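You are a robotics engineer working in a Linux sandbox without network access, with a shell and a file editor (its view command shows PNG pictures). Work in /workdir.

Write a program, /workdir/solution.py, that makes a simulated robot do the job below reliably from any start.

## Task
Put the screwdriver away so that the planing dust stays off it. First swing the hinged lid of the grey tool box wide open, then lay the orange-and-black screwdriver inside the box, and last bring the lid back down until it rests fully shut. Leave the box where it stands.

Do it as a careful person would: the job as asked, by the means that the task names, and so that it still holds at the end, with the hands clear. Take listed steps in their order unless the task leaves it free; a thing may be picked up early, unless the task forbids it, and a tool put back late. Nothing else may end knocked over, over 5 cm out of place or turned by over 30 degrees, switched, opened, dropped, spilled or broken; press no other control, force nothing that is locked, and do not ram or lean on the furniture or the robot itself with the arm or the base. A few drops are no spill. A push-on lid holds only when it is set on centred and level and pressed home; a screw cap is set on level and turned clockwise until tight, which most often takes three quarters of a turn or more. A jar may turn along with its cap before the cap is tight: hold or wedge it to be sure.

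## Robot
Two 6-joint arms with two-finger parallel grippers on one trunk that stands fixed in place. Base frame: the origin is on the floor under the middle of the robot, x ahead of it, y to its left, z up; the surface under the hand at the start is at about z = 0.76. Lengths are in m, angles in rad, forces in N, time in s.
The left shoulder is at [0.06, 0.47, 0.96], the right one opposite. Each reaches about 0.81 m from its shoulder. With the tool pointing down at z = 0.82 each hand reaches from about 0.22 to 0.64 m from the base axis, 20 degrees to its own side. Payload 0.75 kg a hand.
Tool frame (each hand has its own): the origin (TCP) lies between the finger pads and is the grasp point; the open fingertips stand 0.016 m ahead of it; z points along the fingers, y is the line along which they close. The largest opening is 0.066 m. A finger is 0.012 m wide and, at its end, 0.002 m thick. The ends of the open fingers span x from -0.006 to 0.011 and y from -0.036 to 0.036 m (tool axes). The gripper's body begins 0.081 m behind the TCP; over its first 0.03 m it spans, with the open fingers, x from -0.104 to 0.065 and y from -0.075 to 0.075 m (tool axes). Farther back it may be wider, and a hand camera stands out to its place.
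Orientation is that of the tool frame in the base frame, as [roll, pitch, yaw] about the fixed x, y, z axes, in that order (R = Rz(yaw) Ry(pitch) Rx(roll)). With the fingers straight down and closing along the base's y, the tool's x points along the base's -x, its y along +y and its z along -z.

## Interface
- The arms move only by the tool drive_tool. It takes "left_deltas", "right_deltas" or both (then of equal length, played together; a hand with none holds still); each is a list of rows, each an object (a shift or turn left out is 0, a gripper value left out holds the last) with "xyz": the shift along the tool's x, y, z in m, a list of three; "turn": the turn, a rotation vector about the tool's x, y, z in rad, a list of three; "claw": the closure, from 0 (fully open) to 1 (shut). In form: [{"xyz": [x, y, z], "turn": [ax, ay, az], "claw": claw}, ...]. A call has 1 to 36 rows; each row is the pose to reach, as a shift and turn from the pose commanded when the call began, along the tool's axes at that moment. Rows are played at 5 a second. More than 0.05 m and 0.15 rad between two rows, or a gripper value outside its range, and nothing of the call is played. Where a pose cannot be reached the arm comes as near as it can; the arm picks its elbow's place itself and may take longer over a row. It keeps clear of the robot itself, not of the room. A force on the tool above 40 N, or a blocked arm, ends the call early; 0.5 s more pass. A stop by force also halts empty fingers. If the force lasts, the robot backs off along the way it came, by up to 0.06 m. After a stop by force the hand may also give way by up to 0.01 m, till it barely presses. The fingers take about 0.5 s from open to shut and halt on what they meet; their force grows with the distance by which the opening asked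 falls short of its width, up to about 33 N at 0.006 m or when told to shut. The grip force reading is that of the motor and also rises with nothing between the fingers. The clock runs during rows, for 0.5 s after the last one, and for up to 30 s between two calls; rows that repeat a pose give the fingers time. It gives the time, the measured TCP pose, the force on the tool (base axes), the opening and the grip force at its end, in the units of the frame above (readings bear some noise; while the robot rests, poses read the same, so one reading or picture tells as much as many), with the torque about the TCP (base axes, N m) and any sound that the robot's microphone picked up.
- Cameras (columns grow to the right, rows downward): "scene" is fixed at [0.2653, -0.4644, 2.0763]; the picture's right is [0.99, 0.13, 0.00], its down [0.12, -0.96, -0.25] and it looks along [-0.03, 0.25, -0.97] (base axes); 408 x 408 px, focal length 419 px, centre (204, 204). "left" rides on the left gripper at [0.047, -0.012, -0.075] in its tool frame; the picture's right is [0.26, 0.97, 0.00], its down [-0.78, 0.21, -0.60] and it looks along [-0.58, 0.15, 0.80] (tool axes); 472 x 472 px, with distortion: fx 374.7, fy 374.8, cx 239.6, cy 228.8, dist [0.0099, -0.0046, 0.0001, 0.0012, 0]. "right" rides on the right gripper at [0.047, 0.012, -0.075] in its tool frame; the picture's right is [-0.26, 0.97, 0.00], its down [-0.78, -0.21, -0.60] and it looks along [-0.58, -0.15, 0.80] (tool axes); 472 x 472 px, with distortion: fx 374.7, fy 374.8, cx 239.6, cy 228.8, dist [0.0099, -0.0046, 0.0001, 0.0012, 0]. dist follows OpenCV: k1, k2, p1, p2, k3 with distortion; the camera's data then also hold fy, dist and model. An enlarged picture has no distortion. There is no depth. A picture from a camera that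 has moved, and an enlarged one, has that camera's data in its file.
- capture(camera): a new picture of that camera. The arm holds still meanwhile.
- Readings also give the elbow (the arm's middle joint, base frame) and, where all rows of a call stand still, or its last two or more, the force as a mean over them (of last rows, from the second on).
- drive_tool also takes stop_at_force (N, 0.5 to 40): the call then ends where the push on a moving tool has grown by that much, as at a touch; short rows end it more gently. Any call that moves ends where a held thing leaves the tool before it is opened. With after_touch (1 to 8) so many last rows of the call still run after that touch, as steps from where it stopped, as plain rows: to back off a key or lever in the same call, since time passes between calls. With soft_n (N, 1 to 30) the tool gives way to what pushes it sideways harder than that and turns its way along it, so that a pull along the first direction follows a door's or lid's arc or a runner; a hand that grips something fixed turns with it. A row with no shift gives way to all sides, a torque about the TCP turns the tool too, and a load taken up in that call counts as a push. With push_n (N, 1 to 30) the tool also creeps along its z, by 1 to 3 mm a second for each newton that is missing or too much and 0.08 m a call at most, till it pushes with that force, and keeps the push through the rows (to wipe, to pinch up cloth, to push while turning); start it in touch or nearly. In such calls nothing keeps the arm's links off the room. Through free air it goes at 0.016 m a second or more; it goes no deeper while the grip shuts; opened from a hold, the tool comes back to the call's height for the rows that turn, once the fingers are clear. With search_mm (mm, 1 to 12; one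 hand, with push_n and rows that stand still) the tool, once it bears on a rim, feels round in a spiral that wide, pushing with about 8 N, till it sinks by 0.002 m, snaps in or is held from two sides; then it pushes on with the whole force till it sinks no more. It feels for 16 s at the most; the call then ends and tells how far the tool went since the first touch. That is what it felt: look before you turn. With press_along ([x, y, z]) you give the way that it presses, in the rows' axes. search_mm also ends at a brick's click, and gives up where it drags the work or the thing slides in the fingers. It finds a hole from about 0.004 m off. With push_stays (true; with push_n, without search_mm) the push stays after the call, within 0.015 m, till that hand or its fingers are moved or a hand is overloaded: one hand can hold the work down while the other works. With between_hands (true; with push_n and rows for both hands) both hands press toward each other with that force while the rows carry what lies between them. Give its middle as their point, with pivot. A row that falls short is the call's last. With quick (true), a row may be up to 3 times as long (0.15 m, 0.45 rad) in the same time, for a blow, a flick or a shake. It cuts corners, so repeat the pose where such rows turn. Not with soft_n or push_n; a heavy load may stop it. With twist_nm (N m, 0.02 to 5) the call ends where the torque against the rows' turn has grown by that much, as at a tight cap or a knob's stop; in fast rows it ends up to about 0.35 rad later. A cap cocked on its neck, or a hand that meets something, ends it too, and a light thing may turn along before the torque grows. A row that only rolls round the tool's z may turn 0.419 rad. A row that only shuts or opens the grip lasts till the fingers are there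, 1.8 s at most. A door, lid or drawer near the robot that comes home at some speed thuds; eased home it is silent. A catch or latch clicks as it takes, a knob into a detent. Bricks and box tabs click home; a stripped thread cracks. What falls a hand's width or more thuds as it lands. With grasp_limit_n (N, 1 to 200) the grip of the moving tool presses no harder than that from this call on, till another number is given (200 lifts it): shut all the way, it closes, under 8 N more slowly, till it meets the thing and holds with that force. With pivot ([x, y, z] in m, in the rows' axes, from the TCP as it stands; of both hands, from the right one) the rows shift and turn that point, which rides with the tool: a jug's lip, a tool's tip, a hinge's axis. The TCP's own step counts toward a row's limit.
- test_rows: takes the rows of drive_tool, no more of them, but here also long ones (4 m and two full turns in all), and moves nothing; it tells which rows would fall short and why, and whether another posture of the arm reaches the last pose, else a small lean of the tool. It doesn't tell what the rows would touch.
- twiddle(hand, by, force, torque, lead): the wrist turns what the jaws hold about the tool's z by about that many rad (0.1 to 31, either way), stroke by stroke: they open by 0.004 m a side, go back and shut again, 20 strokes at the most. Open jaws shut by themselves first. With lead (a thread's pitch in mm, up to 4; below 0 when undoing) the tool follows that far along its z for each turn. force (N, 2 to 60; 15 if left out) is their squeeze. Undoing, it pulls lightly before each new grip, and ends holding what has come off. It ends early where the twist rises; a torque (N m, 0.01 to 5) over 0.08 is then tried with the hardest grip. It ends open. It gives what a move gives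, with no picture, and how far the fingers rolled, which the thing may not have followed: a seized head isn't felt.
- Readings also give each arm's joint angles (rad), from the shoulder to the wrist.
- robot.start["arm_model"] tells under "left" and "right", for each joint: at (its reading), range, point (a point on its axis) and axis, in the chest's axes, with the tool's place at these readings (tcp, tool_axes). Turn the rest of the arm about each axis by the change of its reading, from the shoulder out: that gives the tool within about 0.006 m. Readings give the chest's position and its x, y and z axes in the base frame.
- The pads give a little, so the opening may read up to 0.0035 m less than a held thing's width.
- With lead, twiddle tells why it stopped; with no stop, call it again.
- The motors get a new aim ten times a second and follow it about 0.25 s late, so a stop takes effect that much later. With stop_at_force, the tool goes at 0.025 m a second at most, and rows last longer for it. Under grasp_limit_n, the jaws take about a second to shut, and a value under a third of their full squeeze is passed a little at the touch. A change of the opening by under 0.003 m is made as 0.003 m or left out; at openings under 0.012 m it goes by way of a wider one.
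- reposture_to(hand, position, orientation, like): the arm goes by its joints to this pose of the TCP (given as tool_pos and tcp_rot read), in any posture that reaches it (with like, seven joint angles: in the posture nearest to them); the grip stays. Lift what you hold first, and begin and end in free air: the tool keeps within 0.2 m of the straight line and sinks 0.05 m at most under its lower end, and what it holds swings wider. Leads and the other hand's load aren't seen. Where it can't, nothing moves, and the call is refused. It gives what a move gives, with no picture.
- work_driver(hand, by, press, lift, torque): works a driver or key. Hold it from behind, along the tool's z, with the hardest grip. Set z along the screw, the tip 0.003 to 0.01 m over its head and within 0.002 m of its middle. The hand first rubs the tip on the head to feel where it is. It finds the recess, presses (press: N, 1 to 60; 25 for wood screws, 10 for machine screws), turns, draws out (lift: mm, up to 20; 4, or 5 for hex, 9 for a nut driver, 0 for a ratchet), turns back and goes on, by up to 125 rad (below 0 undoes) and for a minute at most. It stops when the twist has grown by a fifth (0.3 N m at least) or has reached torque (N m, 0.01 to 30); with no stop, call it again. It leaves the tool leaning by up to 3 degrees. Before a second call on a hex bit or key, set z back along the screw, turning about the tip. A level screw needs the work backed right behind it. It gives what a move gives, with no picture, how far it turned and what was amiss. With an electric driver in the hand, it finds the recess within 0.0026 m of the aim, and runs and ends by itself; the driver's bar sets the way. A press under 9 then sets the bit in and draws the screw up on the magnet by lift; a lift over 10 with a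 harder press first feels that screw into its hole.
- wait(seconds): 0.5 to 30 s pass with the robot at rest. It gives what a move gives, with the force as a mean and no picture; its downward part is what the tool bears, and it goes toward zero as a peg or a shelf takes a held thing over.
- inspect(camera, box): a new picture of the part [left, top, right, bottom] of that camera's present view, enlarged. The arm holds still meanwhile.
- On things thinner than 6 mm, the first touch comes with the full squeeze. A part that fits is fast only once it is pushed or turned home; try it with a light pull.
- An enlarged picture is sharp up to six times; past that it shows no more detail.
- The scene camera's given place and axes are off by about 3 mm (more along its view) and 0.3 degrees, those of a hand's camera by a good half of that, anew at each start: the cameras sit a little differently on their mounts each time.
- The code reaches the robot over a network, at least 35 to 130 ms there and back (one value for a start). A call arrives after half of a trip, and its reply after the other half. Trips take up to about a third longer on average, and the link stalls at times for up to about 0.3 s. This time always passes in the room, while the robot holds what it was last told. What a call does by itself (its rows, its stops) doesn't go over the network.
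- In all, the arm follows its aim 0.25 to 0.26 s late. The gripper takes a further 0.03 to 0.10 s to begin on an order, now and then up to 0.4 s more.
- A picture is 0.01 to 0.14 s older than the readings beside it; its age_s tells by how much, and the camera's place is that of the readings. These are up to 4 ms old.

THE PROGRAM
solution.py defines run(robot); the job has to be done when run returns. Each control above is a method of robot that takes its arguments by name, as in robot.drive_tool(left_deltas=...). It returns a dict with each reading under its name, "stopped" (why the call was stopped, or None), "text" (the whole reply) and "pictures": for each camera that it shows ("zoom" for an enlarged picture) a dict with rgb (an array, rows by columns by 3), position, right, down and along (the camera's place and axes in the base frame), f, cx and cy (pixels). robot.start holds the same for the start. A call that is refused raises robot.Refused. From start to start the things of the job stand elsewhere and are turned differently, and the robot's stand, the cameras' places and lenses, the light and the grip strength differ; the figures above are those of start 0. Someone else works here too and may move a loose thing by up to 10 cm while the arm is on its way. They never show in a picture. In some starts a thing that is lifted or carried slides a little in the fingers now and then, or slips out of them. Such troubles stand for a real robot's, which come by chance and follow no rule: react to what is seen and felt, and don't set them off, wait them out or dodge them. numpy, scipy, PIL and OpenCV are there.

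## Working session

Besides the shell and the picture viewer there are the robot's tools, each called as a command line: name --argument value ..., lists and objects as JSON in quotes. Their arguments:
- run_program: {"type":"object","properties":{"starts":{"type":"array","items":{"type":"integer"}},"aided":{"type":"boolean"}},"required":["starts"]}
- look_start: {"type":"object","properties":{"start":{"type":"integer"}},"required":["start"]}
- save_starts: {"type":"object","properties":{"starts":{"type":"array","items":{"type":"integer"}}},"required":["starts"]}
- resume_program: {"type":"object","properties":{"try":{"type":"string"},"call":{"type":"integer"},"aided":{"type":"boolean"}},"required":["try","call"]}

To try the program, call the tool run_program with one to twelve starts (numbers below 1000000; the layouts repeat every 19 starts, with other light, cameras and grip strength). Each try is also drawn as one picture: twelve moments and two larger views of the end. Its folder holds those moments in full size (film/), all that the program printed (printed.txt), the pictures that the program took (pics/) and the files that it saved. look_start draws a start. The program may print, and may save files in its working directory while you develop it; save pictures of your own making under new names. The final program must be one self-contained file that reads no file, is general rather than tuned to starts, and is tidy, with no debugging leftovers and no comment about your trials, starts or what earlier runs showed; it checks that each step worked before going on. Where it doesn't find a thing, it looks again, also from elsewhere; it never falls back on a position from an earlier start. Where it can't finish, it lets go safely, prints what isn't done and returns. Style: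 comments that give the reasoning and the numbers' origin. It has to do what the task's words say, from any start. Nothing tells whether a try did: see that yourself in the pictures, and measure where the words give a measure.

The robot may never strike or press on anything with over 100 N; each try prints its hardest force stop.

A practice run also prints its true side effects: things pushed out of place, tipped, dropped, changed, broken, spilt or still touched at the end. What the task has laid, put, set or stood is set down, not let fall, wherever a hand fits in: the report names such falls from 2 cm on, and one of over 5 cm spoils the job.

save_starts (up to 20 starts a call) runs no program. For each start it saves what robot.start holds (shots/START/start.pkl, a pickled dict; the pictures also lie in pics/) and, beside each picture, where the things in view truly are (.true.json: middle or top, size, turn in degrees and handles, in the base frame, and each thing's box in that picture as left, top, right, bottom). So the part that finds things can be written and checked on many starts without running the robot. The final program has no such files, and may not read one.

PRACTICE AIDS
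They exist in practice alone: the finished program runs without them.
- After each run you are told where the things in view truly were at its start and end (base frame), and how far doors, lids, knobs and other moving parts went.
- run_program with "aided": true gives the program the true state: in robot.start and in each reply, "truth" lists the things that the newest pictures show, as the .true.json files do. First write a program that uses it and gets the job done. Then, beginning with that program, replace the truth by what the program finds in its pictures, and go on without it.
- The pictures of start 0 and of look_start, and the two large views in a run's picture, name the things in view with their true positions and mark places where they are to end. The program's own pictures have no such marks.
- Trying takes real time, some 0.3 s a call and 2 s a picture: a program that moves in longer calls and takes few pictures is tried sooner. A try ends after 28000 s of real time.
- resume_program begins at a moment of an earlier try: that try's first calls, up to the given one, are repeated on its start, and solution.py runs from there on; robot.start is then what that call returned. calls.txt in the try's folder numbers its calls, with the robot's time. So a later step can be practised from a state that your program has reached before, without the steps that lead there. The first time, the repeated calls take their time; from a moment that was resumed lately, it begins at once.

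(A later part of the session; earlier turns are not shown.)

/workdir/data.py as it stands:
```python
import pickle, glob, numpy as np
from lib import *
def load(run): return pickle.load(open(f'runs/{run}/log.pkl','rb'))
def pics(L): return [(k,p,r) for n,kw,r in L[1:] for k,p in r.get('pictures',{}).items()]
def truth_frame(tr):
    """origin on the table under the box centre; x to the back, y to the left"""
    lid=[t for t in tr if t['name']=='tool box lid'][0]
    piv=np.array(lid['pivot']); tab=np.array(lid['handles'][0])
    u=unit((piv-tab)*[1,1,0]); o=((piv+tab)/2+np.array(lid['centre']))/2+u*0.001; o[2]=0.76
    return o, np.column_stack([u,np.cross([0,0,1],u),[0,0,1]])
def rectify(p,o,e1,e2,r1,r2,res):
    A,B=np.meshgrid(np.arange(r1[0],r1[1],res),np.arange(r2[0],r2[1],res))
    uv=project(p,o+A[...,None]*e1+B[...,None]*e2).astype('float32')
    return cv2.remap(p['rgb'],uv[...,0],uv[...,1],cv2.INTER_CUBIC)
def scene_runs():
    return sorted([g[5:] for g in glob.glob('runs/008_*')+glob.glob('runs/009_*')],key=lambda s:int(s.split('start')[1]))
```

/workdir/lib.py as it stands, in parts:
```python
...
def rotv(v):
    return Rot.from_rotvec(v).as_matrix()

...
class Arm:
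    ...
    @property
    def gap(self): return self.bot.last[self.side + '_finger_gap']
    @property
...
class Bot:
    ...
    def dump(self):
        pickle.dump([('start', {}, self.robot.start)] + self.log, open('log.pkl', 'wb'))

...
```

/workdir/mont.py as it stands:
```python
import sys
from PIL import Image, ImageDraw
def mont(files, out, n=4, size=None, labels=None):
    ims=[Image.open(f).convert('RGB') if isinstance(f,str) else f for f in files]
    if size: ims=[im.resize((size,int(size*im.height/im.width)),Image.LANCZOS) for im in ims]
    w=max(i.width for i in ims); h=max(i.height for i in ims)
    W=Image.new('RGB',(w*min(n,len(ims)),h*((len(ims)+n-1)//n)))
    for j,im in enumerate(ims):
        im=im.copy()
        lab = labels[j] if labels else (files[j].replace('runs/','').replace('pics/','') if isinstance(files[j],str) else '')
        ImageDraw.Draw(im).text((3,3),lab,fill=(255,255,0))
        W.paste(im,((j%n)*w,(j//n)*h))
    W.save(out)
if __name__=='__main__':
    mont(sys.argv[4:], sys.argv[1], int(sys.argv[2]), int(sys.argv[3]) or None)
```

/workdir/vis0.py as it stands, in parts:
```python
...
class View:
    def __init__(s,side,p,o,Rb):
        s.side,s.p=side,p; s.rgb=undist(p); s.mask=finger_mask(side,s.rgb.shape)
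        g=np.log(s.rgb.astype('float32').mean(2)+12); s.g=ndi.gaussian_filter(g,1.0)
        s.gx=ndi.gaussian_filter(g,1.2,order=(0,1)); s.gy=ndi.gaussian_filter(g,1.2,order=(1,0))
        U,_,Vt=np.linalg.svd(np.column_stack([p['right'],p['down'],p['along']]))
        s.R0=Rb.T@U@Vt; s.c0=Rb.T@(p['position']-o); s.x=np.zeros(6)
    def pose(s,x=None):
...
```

View /workdir/view/m.png

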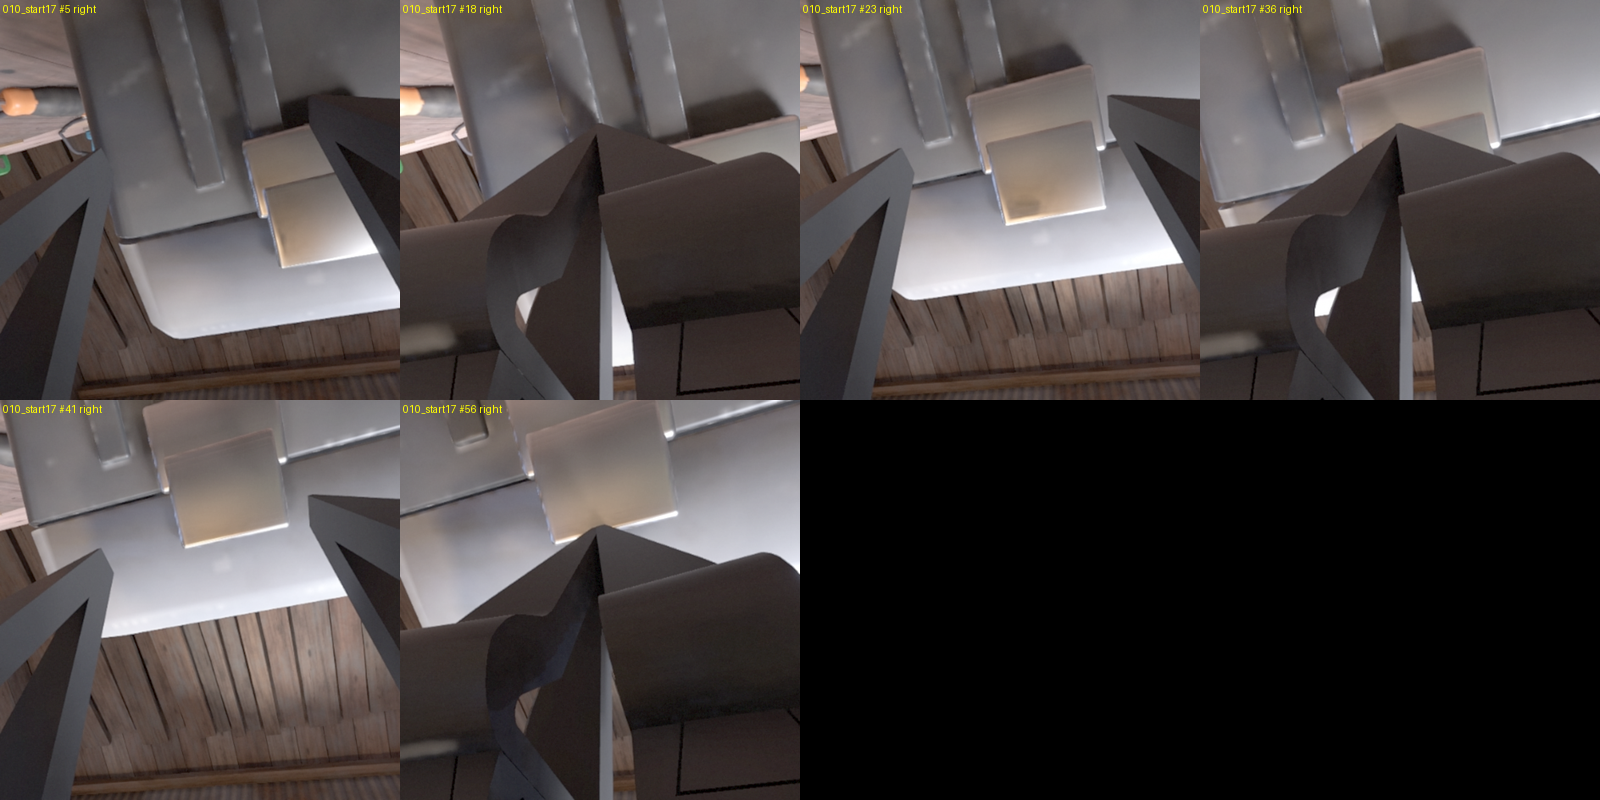

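```bash
cd /workdir; python3 -c "
from data import *
from PIL import Image, ImageDraw
from mont import mont
L=load('010_start17')
for j,(n,kw,r) in enumerate(L[:8]):
    print(j,n,r.get('right_tool_pos'),[l for l in r['text'].split('\n') if not l.startswith(('left_','right_','chest','time'))], r['stopped'])
ims=[]
for z in (0.79,0.83):
  for run in ('008_start0','008_start1','008_start6','008_start5'):
    p=pics(load(run))[0][1]
    im=rectify(p,np.array([0,0,z]),np.array([0,-1,0]),np.array([-1,0,0]),(-0.1,0.7),(-0.5,0.3),0.002)
    im=Image.fromarray((255*(im/255.)**.6).astype('uint8')); d=ImageDraw.Draw(im)
    for x in (0.1,0.15,0.2): d.line([0,(0.5-x)/.002,60,(0.5-x)/.002],fill=(0,255,0))
    ims.append(im)
mont(ims,'view/m.png',4,None,['.79']*4+['.83']*4)
"
```

```text
0 start [0.2811, -0.2158, 1.1979] [] None
1 capture None ['taken'] None
2 reposture_to [0.2668, -0.1479, 0.9368] [] None
3 drive_tool [0.2654, -0.148, 0.8622] ["right hand out of reach, approached as far as the arm can: row 4 (row 4: the arm would meet the robot's body; short by 0.026 m and 0.0 rad)", "right joints allow a turn about the tool's z of: [0.349, 0.0]"] None
4 drive_tool [0.2841, -0.1502, 0.86] ["right joints allow a turn about the tool's z of: [0.349, -0.873]"] None
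5 capture None ['taken'] None
6 drive_tool [0.286, -0.1505, 0.8598] ["right joints allow a turn about the tool's z of: [0.349, -0.873]"] None
7 drive_tool [0.2882, -0.1506, 0.8601] ["right joints allow a turn about the tool's z of: [0.349, -0.873]"] None
```

View /workdir/view/m.png

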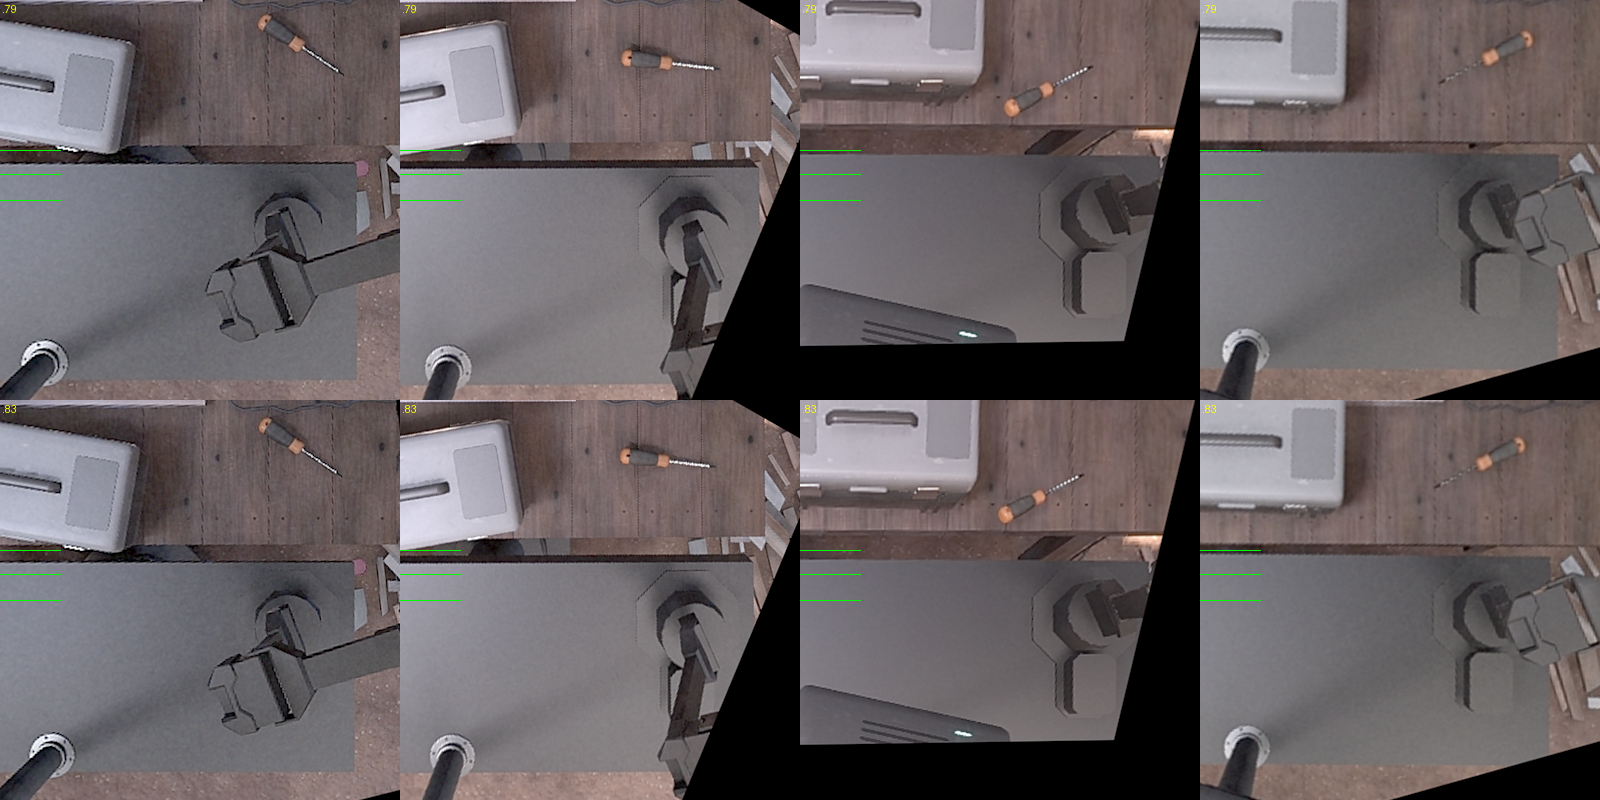

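```bash
cd /workdir
cat > vis1.py <<'EOF'
from data import *
from scipy import ndimage as ndi
M0=dict(W=.102,L=.2,Wb=.098,Lb=.195,rc=.015,zs=.124,zb=0.001,top=.1825,pz=.1835,rt=.015,tap=0.001,lx=-.110,lyo=.135,lyi=.090,lzt=.147,lzb=.117,bx=-.107,byo=.136,byi=.089,bzb=.096,tx=-.110,tz=.130,tr=.003,ty=.033,px=.065,pyi=.1,pyo=.1815,hz=.203,hr=.009,rxt=-.105,rxb=-.102,ryo=.157,ryi=.146,r2o=.130,r2i=.119,rzt=.110)
def segs(m):
    g=type('g',(),m); S=[]
    def add(name,A,B,n,r=0,bright=(0,0,0),w=1,lim=.12): S.append((A,B,n,r,bright,w,lim,name))
    F=(-1,0,0); U=(0,0,1)
    for y0,y1 in ((-.18,-.145),(-.08,-.04),(.04,.08),(.145,.18)): add('seam',(-g.W,y0,g.zs),(-g.W,y1,g.zs),F,bright=U,w=1.5)
    add('bot',(-g.Wb,-.11,g.zb),(-g.Wb,.11,g.zb),F,bright=(0,0,-1),w=.5)
    add('tabb',(g.tx+g.tr,-.027,g.tz),(g.tx+g.tr,.027,g.tz),(-.5,0,-1),g.tr,bright=(.5,0,1),w=1.5,lim=.2)
    add('tabt',(-g.W,-.027,g.tz+g.tr),(-g.W,.027,g.tz+g.tr),(-1,0,1),bright=(-1,0,-1),lim=.7)
    for s in (1,-1):
        Y=(0,s,0)
        add('tabe',(g.tx+g.tr,s*(g.ty-g.tr),g.tz-.0015),(g.tx+g.tr,s*(g.ty-g.tr),g.tz+.0015),(-.5,s,0),g.tr,bright=(0,-s,0),w=2,lim=.6)
        add('seame',(-.08,s*g.L,g.zs),(.08,s*g.L,g.zs),Y,bright=U)
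        add('bote',(-.08,s*g.Lb,g.zb),(.08,s*g.Lb,g.zb),Y,bright=(0,0,-1),w=.5)
        add('latch',(g.lx,s*(g.lyi+.003),g.lzt),(g.lx,s*(g.lyo-.003),g.lzt),F)
        add('latch',(g.bx,s*(g.byi+.003),g.bzb),(g.bx,s*(g.byo-.003),g.bzb),F)
        for y in (g.lyi,g.lyo): add('latch',(g.lx,s*y,.128),(g.lx,s*y,g.lzt-.002),F,w=2)
        for y in (g.byi,g.byo): add('latch',(g.bx,s*y,g.bzb+.002),(g.bx,s*y,.114),F,w=2)
        rx=lambda z:g.rxb+(g.rxt-g.rxb)*z/.11
        for y,z in ((g.ryo,.105),(g.ryi,.105),(g.r2o,.085),(g.r2i,.085)): add('rib',(rx(.015),s*y,.015),(rx(z),s*y,z),F,w=.4,lim=.4)
        add('ribt',(g.rxt,s*(g.ryo-.002),g.rzt),(g.rxt,s*(g.ryi+.002),g.rzt),F,lim=.4)
        for x in (-g.px,g.px): add('panel',(x,s*(g.pyi+.01),g.pz),(x,s*(g.pyo-.01),g.pz),U,lim=.15)
        for y in (g.pyi,g.pyo): add('panel',(-.054,s*y,g.pz),(.054,s*y,g.pz),U,lim=.15)
        add('sil',(s*(g.W-g.rt-g.tap),-.175,g.top-g.rt),(s*(g.W-g.rt-g.tap),.175,g.top-g.rt),(s,0,1),g.rt,lim=.72,w=.7)
        add('sil',(-.075,s*(g.L-g.rt-g.tap),g.top-g.rt),(.075,s*(g.L-g.rt-g.tap),g.top-g.rt),(0,s,1),g.rt,lim=.72)
        for t in (1,-1):
            add('corner',(t*(g.Wb-g.rc),s*(g.Lb-g.rc),.01),(t*(g.W-g.rc),s*(g.L-g.rc),.118),(t,s,0),g.rc,lim=.72,w=.7)
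            add('corner',(t*(g.W-g.rc),s*(g.L-g.rc),.128),(t*(g.W-g.rc-g.tap),s*(g.L-g.rc-g.tap),.165),(t,s,0),g.rc,lim=.72)
    return S
NK=[max(2,int(np.linalg.norm(np.subtract(s[1],s[0]))/0.004)) for s in segs(M0)]
class Model:
    def __init__(s,m):
        S=segs(m); rep=lambda j:np.repeat(np.array([e[j] for e in S],float),NK,0)
        A,B=rep(0),rep(1); f=np.concatenate([np.linspace(0,1,k) for k in NK])[:,None]
        s.P=A+f*(B-A); s.T=(B-A)/np.linalg.norm(B-A,axis=1)[:,None]; s.N=rep(2); s.N/=np.linalg.norm(s.N,axis=1)[:,None]
        s.r,s.br,s.w,s.lim=rep(3),rep(4),rep(5),rep(6); s.name=np.repeat([e[7] for e in S],NK)
    def at(s,c):
        v=c-s.P; full=v/np.linalg.norm(v,axis=1)[:,None]; v=v-s.T*(v*s.T).sum(1)[:,None]; d=np.linalg.norm(v,axis=1); v/=d[:,None]
        w=np.cross(s.T,v); w*=np.sign((w*s.N).sum(1))[:,None]; k=np.minimum(s.r/d,.9)[:,None]; e=w*np.sqrt(1-k*k)+v*k
        vis=np.where(s.r>0,(e*s.N).sum(1),(full*s.N).sum(1))>s.lim
        vis&=~(np.char.startswith(s.name,'tab')&(c[0]>-.11))
        return s.P+e*s.r[:,None],vis
def undist(p):
    if 'dist' not in p: return p['rgb']
    K=np.array([[p['f'],0,p['cx']-.5],[0,p['fy'],p['cy']-.5],[0,0,1]])
    return cv2.undistort(p['rgb'],K,p['dist'])
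def finger_mask(side,shape,gap):
    m=np.zeros(shape[:2],'uint8')
    if side in('left','right'):
        polys=([(0,92),(120,92),(124,140),(0,320)],[(342,195),(356,160),(472,212),(472,472),(390,472)]) if gap>.06 else ([(0,130),(240,130),(472,200),(472,472),(0,472)],)
        for poly in polys:
            poly=np.array(poly)
            if side=='right': poly=np.c_[479-poly[:,0],poly[:,1]]; poly[poly[:,0]<10,0]=0
            cv2.fillPoly(m,[poly.astype('int32')],1)
        m=cv2.dilate(m,np.ones((13,13)))
    m[:4]=m[-4:]=1; m[:,:4]=m[:,-4:]=1
    return m>0
class View:
    def __init__(s,side,p,o,Rb,gap=.066):
        s.side,s.p=side,p; s.rgb=undist(p); s.mask=finger_mask(side,s.rgb.shape,gap)
        s.g=np.log(s.rgb.astype('float32').mean(2)+15)
        s.grad={k:[ndi.gaussian_filter(s.g,k,order=o_)*k**.5*~s.mask for o_ in((0,1),(1,0))] for k in (1.2,2.5)}
        U,_,Vt=np.linalg.svd(np.column_stack([p['right'],p['down'],p['along']]))
        s.R0=Rb.T@U@Vt; s.c0=Rb.T@(p['position']-o); s.x=np.zeros(6)
        s.piv=s.c0+s.R0@np.array([0,-.015,.088]) if side!='scene' else s.c0
        s.sig=np.r_[[.009]*3,[.06]*3] if side!='scene' else np.r_[[.004]*3,[.006]*3]
    def pose(s,x=None):
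        x=s.x if x is None else x; Q=rotv(x[3:])
        return s.piv+Q@(s.c0-s.piv)+x[:3],Q@s.R0
    def proj(s,X,x=None):
        c,R=s.pose(x); Y=(X-c)@R; z=np.maximum(Y[...,2:],1e-3); p=s.p
        return np.array([p['cx'],p['cy']])-.5+Y[...,:2]/z*[p['f'],p.get('fy',p['f'])]
    def geom(s,M,x):
        c,R=s.pose(x); X,vis=M.at(c); uv=s.proj(X,x); t=s.proj(X+M.T*1e-3,x)-uv; ln=np.linalg.norm(t,axis=1)+1e-9; t/=ln[:,None]; n=np.c_[-t[:,1],t[:,0]]
        pol=np.sign(((s.proj(X+M.br*1e-3,x)-uv)*n).sum(1))*(np.abs(M.br).sum(1)>0)
        vis&=((X-c)@R)[:,2]>.03
        return X,uv,t,n,pol,vis,M.w*np.clip(ln*4/8,.15,1.5)
    def step(s,M,x,rng,k=1.2):
        X,uv,t,n,pol,vis,w=s.geom(M,x); h=s.g.shape[0]
        iu=np.clip(uv,0,h-1).astype(int); vis&=~s.mask[iu[:,1],iu[:,0]]
        idx=np.flatnonzero(vis); X,uv,t,n,pol,w=X[idx],uv[idx],t[idx],n[idx],pol[idx],w[idx]
        off=np.linspace(-rng,rng,17); al=np.array([-3,0,3])
        Q=(uv[:,None,None]+n[:,None,None]*off[None,:,None,None]+t[:,None,None]*al[None,None,:,None]).astype('float32').reshape(len(uv),-1,2)
        gx,gy=[cv2.remap(g,Q,None,cv2.INTER_LINEAR).reshape(len(uv),17,3).mean(2) for g in s.grad[k]]
        G=gx*n[:,:1]+gy*n[:,1:]; G=np.where(pol[:,None]==0,np.abs(G),G*pol[:,None]); C=np.abs(gx*t[:,:1]+gy*t[:,1:])
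        G=np.maximum(G-C,0); j=(G*np.exp(-.7*(off/rng)**2)).argmax(1); st=G[np.arange(len(j)),j]
        q=st/(st+.015)*((j>0)&(j<16)); d=off[j]
        return idx,X,uv+n*d[:,None],n,d,q,w
    def refine(s,M,x,sched=((14,2.5),(9,2.5),(6,2.5),(4,1.2),(3,1.2),(3,1.2))):
        for rng,k in sched:
            idx,X,tg,n,d,q,w=s.step(M,x,rng,k)
            if len(idx)<10: return x,-1e3
            J=np.stack([((s.proj(X,x+e*1e-5)-s.proj(X,x))*n).sum(1)/1e-5 for e in np.eye(6)],1); dx=np.zeros(6)
            for _ in range(4):
                r=d-J@dx; W=w*q*q/(1+(r/(rng/3))**2)/(rng/2)**2
                dx=np.linalg.solve(J.T@(J*W[:,None])+np.diag(1/s.sig**2),J.T@(W*d)-x/s.sig**2)
            x=x+dx
        idx,X,tg,n,d,q,w=s.hit=s.step(M,x,3)
        s.cov=np.linalg.inv(J.T@(J*W[:,None])+np.diag(1/s.sig**2)); good=q*np.exp(-.5*(d/1.5)**2); s.share=(w*good).sum()/w.sum()
        return x,(w*(good-.15)).sum()-.5*((x/s.sig)**2).sum()
    def coarse(s,M,n=2500,keep=25):
        X,uv,t,nn,pol,vis,w=s.geom(M,np.zeros(6)); h=s.g.shape[0]; vis&=(uv>-80).all(1)&(uv<h+80).all(1)
        gx,gy=s.grad[2.5]; ang=np.arange(24)*np.pi/12; maps=[]
        for a in ang:
            G=np.maximum(gx*np.cos(a)+gy*np.sin(a)-1.5*np.abs(gy*np.cos(a)-gx*np.sin(a)),0); G=cv2.dilate((G/(G+.02)).astype('float32'),np.ones((7,7)))
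            maps.append(np.pad(np.where(s.mask,.15,G)[::3,::3],70,constant_values=.15))
        maps=np.array(maps); maps=np.concatenate([maps,np.maximum(maps,np.roll(maps,12,0))*.85]); cand=[]; S=7
        for a in np.radians(np.arange(-10,10.1,2.5)):
          for bx in np.radians([-6,-2,2,6]):
           for by in np.radians([-6,-2,2,6]):
            for dz in (-.012,0,.012):
                x=np.r_[s.R0[:,2]*dz,s.R0@[bx,by,a]]; X_=X[vis]; uv=s.proj(X_,x); t=s.proj(X_+M.T[vis]*1e-3,x)-uv
                b=(np.round((np.arctan2(t[:,0],-t[:,1])+np.pi*(pol[vis]<0))*12/np.pi).astype(int)%24)+24*(pol[vis]==0)
                iu=np.clip(np.round(uv/3).astype(int)+70,2*S,maps.shape[1]-2*S-1); o=np.arange(-2*S,2*S+1,2)
                sc=np.tensordot(w[vis],maps[b[:,None,None],iu[:,1,None,None]+o[:,None],iu[:,0,None,None]+o],1)
                dist=np.median(((X_-s.c0)@s.R0)[:,2]); i,j=np.unravel_index(sc.argmax(),sc.shape); x[:3]-=s.R0[:,:2]@np.array([o[j],o[i]])*3*dist/s.p['f']
                cand.append((sc.max()-.5*((x/s.sig)**2).sum(),x))
        cand.sort(key=lambda c:-c[0]); fits=[s.refine(M,c[1]) for c in cand[:keep]]
        s.x,s.score=s.refine(M,max(fits,key=lambda f:f[1])[0],((3,1.2),)*2)
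    def draw(s,M,k=1.2):
        im=cv2.resize((255*(s.rgb/255.)**.6).astype('uint8'),None,fx=k,fy=k); idx,X,tg,n,d,q,w=s.step(M,s.x,3)
        for u,o in zip(s.proj(X),q*np.exp(-.5*(d/1.5)**2)): cv2.circle(im,tuple(int(round(a)) for a in (u+.5)*k-.5),1,(0,255,0) if o>.25 else (255,0,0),-1)
        return im
def views(run,scene=False):
    L=load(run); V=[]; last=dict(L[0][2])
    for j,(n,kw,r) in enumerate(L[1:],1):
        last.update(r)
        for k,p in r.get('pictures',{}).items():
            if k in('left','right'):
                v=View(k,p,*truth_frame(r['truth'] if any(t['name']=='tool box lid' for t in r['truth']) else L[0][2]['truth']),gap=last[k+'_finger_gap']); v.tag=f'{run}#{j}'; v.last=dict(last); V.append(v)
    return V
EOF
cat > t1.py <<'EOF'
from vis1 import *
from PIL import Image
from mont import mont
import time
M=Model(M0)
V=views('007_start17')+views('010_start17')[0::2]+[views('006_start3')[i] for i in (0,3,7)]+views('006_start8')[:1]
for v in V:
    t=time.time(); v.coarse(M); print(v.tag,v.side,(v.x[:3]*1000).round(1),np.degrees(v.x[3:]).round(1),round(v.score,1),round(v.share,2),round(time.time()-t,1))
pickle.dump([v.x for v in V],open('t1x.pkl','wb'))
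mont([Image.fromarray(v.draw(M,.85)) for v in V],'view/m.png',4,None,[v.tag for v in V])
EOF
python3 t1.py
```

```text
007_start17#3 left [ 5.4  4.3 14.7] [-2.8 -1.   6.4] 48.0 0.71 0.6
007_start17#7 left [ 1.  -0.4 11.1] [-4.3  1.3  6.2] 74.6 0.68 0.6
007_start17#11 left [-14.2  -4.2   6.5] [-4.7  2.2  4.4] 63.1 0.66 0.6
007_start17#15 left [6.2 2.9 6.6] [-2.6 -0.1  8.3] 56.0 0.61 0.5
007_start17#19 left [ 8.3 -3.5 12.2] [-3.7 -1.3  5.6] 74.1 0.71 0.8
007_start17#23 right [-6.1 -6.7  7.8] [ 0.   1.1 -1.9] 63.6 0.83 0.5
007_start17#27 right [-2.5 -4.7  5. ] [ 0.2  1.6 -2. ] 87.1 0.65 0.7
007_start17#31 right [-6.7 -2.5  1.5] [ 0.8  0.5 -2.3] 68.9 0.73 0.5
007_start17#35 right [ 1.1 -3.9  5.1] [-0.7 -0.1 -1.9] 23.3 0.81 0.3
010_start17#5 right [-0.1 -7.  -3.7] [ 0.4 -1.5  0.7] 66.2 0.63 0.4
010_start17#23 right [-1.  -6.8  0.9] [0.7 1.  0.8] 66.1 0.62 0.4
010_start17#41 right [-8.1 -4.3  0.4] [1.6 1.6 0.6] 76.2 0.68 0.3
006_start3#3 left [20.7 29.1  2.5] [-1.   2.5  6.8] 66.8 0.6 0.4
006_start3#9 left [ 9.  21.7  3. ] [-1.9 -4.7  8.1] 56.5 0.56 0.4
006_start3#21 left [19.5 23.8  2.8] [-1.5  4.1  6.4] 65.4 0.61 0.6
006_start8#3 left [ 2.6 14.8  1.3] [0.2 2.9 3.2] 76.1 0.6 0.5
```

View /workdir/view/m.png

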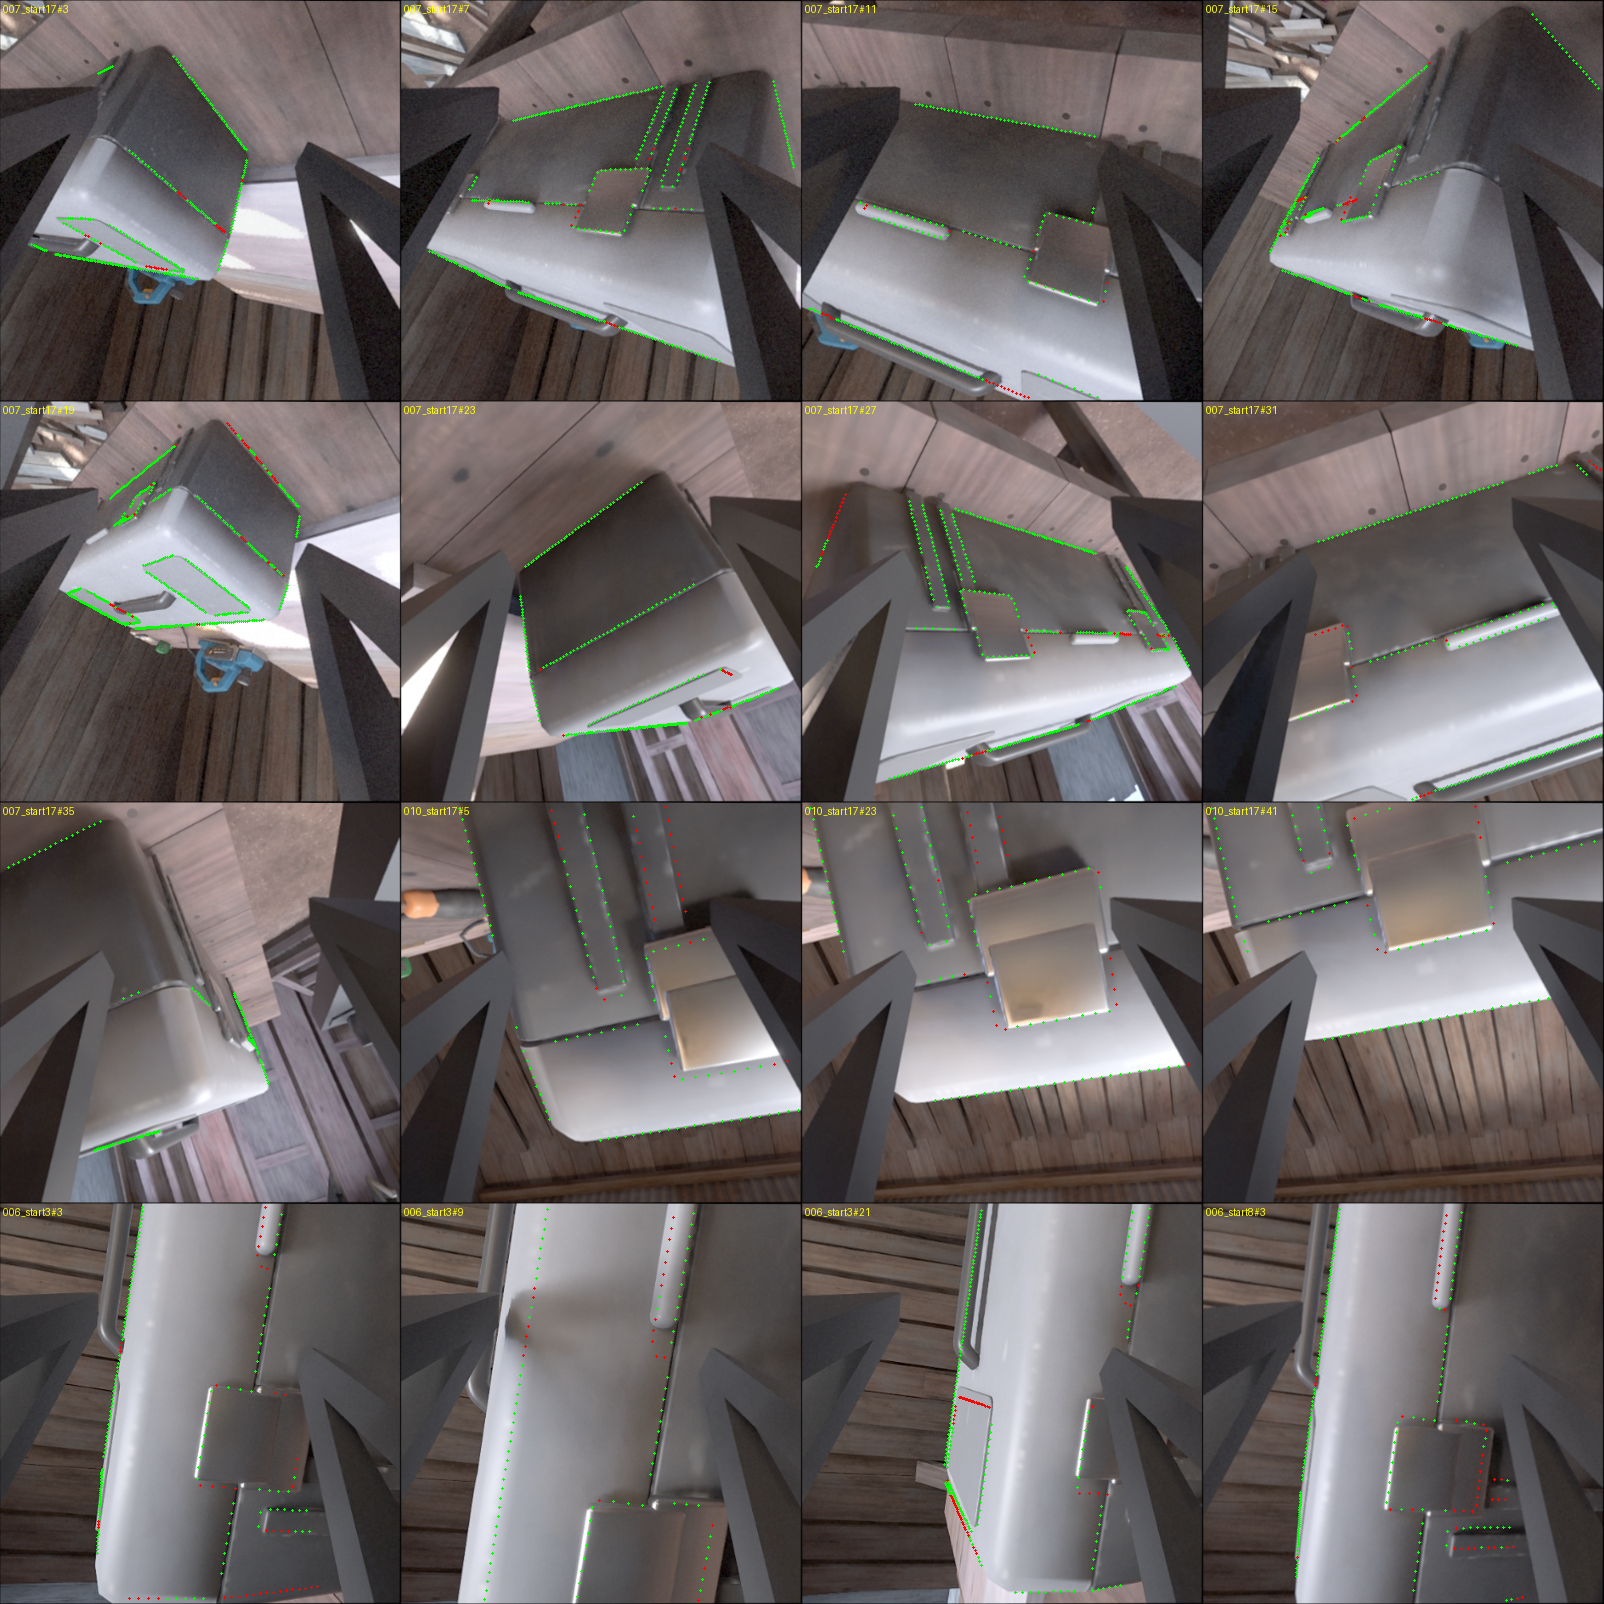

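```bash
cd /workdir; cat > ba3.py <<'EOF'
from vis1 import *
from PIL import Image
from mont import mont
import sys
m=dict(M0,lyo=.132,lyi=.092,byo=.134,byi=.090,tr=.0035,tz=.1305,ty=.033,lzt=.146,bzb=.097)
V=views('007_start17')+views('010_start17')[0::2]+[views('006_start3')[i] for i in (0,7)]+views('006_start8')[:1]+views('004_start3')[:1]
for run in scene_runs()[::2]:
    L=load(run); o,Rb=truth_frame(L[0][2]['truth'])
    for j in (2,3):
        v=View('scene',pics(L)[j][1],o,Rb); v.tag=run; V.append(v)
keys=[k for k in m if k not in('hz','hr','lzb','zs')]
def fit_all(M):
    for v in V:
        if v.side=='scene':
            c=[v.refine(M,np.r_[0,0,0,v.R0@[a,b,0]]) for a in (-.008,0,.008) for b in (-.008,0,.008)]; v.x,v.score=max(c,key=lambda f:f[1])
        else: v.coarse(M)
for outer in range(3):
  fit_all(Model(m))
  for rng,k in ((6,2.5),(4,1.2),(4,1.2),(3,1.2),(3,1.2),(2.5,1.2)):
    M=Model(m); Ms=[Model(dict(m,**{q:m[q]+1e-5})) for q in keys]; K=len(keys); N=K+6*len(V); rows=[]
    for j,v in enumerate(V):
        idx,X,tg,n,d,q,w=v.step(M,v.x,rng,k); c=v.pose()[0]; u0=v.proj(X); J=np.zeros((len(idx),N))
        for i,Mi in enumerate(Ms): J[:,i]=((v.proj(Mi.at(c)[0][idx])-u0)*n).sum(1)/1e-5
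        for i,e in enumerate(np.eye(6)): J[:,K+6*j+i]=((v.proj(X,v.x+e*1e-5)-u0)*n).sum(1)/1e-5
        rows.append((J,d,w*q*q*(.5 if v.side=='scene' else 1)))
    J,d,w=[np.concatenate(a) for a in zip(*rows)]
    sig=np.r_[[.002]*K,np.concatenate([v.sig for v in V])]; x0=np.r_[[m[q]-M0[q] for q in keys],np.concatenate([v.x for v in V])]; dx=np.zeros(N)
    for _ in range(5):
        W=w/(1+((d-J@dx)/(rng/3))**2); dx=np.linalg.solve(J.T@(J*W[:,None])+np.diag(1/sig**2),J.T@(W*d)-x0/sig**2)
    for i,q in enumerate(keys): m[q]+=dx[i]
    for j,v in enumerate(V): v.x=v.x+dx[K+6*j:][:6]
  print({k:round(float(x),4) for k,x in m.items()})
M=Model(m); fit_all(M)
for v in V[:18]: print(v.tag,v.side,(v.x[:3]*1000).round(1),np.degrees(v.x[3:]).round(1),round(v.score,1),round(v.share,2))
pickle.dump(m,open('model.pkl','wb'))
mont([Image.fromarray(v.draw(M,1.1)) for v in [V[i] for i in (1,2,6,10,12,14)]],'view/m.png',3,None,['']*6)
EOF
time python3 ba3.py
```

```text
{'W': 0.1037, 'L': 0.1995, 'Wb': 0.0977, 'Lb': 0.1935, 'rc': 0.0142, 'zs': 0.124, 'zb': 0.0028, 'top': 0.1796, 'pz': 0.1813, 'rt': 0.0138, 'tap': 0.0016, 'lx': -0.1083, 'lyo': 0.1313, 'lyi': 0.0911, 'lzt': 0.1443, 'lzb': 0.117, 'bx': -0.1078, 'byo': 0.1346, 'byi': 0.0888, 'bzb': 0.094, 'tx': -0.1097, 'tz': 0.1296, 'tr': 0.0043, 'ty': 0.0335, 'px': 0.065, 'pyi': 0.0993, 'pyo': 0.1801, 'hz': 0.203, 'hr': 0.009, 'rxt': -0.106, 'rxb': -0.1045, 'ryo': 0.1555, 'ryi': 0.1437, 'r2o': 0.1308, 'r2i': 0.1188, 'rzt': 0.1072}
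{'W': 0.1038, 'L': 0.2, 'Wb': 0.0977, 'Lb': 0.1941, 'rc': 0.0143, 'zs': 0.124, 'zb': 0.0027, 'top': 0.179, 'pz': 0.1811, 'rt': 0.0131, 'tap': 0.0017, 'lx': -0.1082, 'lyo': 0.1322, 'lyi': 0.0922, 'lzt': 0.1438, 'lzb': 0.117, 'bx': -0.1078, 'byo': 0.1352, 'byi': 0.0893, 'bzb': 0.0938, 'tx': -0.1098, 'tz': 0.1296, 'tr': 0.0041, 'ty': 0.035, 'px': 0.065, 'pyi': 0.0997, 'pyo': 0.1805, 'hz': 0.203, 'hr': 0.009, 'rxt': -0.1057, 'rxb': -0.1045, 'ryo': 0.156, 'ryi': 0.1442, 'r2o': 0.1313, 'r2i': 0.1193, 'rzt': 0.1067}
{'W': 0.1038, 'L': 0.2, 'Wb': 0.0976, 'Lb': 0.1941, 'rc': 0.0144, 'zs': 0.124, 'zb': 0.0028, 'top': 0.179, 'pz': 0.1811, 'rt': 0.0132, 'tap': 0.0017, 'lx': -0.1083, 'lyo': 0.1322, 'lyi': 0.0922, 'lzt': 0.1437, 'lzb': 0.117, 'bx': -0.1078, 'byo': 0.1352, 'byi': 0.0894, 'bzb': 0.0938, 'tx': -0.1098, 'tz': 0.1295, 'tr': 0.0042, 'ty': 0.0348, 'px': 0.065, 'pyi': 0.0998, 'pyo': 0.1806, 'hz': 0.203, 'hr': 0.009, 'rxt': -0.1057, 'rxb': -0.1045, 'ryo': 0.156, 'ryi': 0.1443, 'r2o': 0.1314, 'r2i': 0.1194, 'rzt': 0.1067}
007_start17#3 left [ 5.8 -3.  11.6] [-2.7 -0.9  7.5] 50.3 0.73
007_start17#7 left [ 1.9 -5.3  6.2] [-4.5  1.1  7.2] 90.2 0.8
007_start17#11 left [-9.8 -6.3  2.4] [-5.1  2.3  5.4] 71.7 0.76
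007_start17#15 left [ 8.  -0.2  3.2] [-2.6 -0.   7.9] 62.9 0.65
007_start17#19 left [ 6.1 -5.4 10.8] [-3.5 -1.4  6. ] 78.4 0.74
007_start17#23 right [ 1.6 -1.8  5.5] [-0.1  1.4 -1.4] 74.1 0.81
007_start17#27 right [ 0.7 -1.3 -1. ] [ 0.5  1.3 -1.8] 105.4 0.75
007_start17#31 right [-10.5  -2.7  -1.5] [ 0.7 -1.5 -2.3] 79.0 0.8
007_start17#35 right [-0.5 -2.2  3.4] [-0.2 -0.3 -2.1] 26.7 0.72
010_start17#5 right [ 0.9 -4.9 -1.6] [ 1.7  0.1 -1.5] 88.9 0.8
010_start17#23 right [-0.7 -5.6 -2.1] [ 1.6  0.3 -0.7] 92.3 0.79
010_start17#41 right [-1.4 -4.6 -1.9] [ 1.6  0.4 -1. ] 90.5 0.82
006_start3#3 left [31.4 30.5 -4.1] [-0.7  1.9  7.7] 68.5 0.81
006_start3#21 left [20.8 21.2  0.5] [-1.1  4.3  7.9] 67.1 0.63
006_start8#3 left [12.9 13.2 -4.4] [0.4 2.4 3.8] 90.6 0.77
004_start3#3 left [19.8 19.5 -6.3] [-0.5  2.6  7.5] 62.2 0.85
008_start0 scene [0.2 4.1 0.4] [ 0.1  0.1 -0.2] 93.8 0.87
008_start0 scene [-0.2  2.   0.1] [ 0.2  0.1 -0.2] 108.5 0.83
real	0m51.357s
user	0m54.096s
sys	0m0.584s
```

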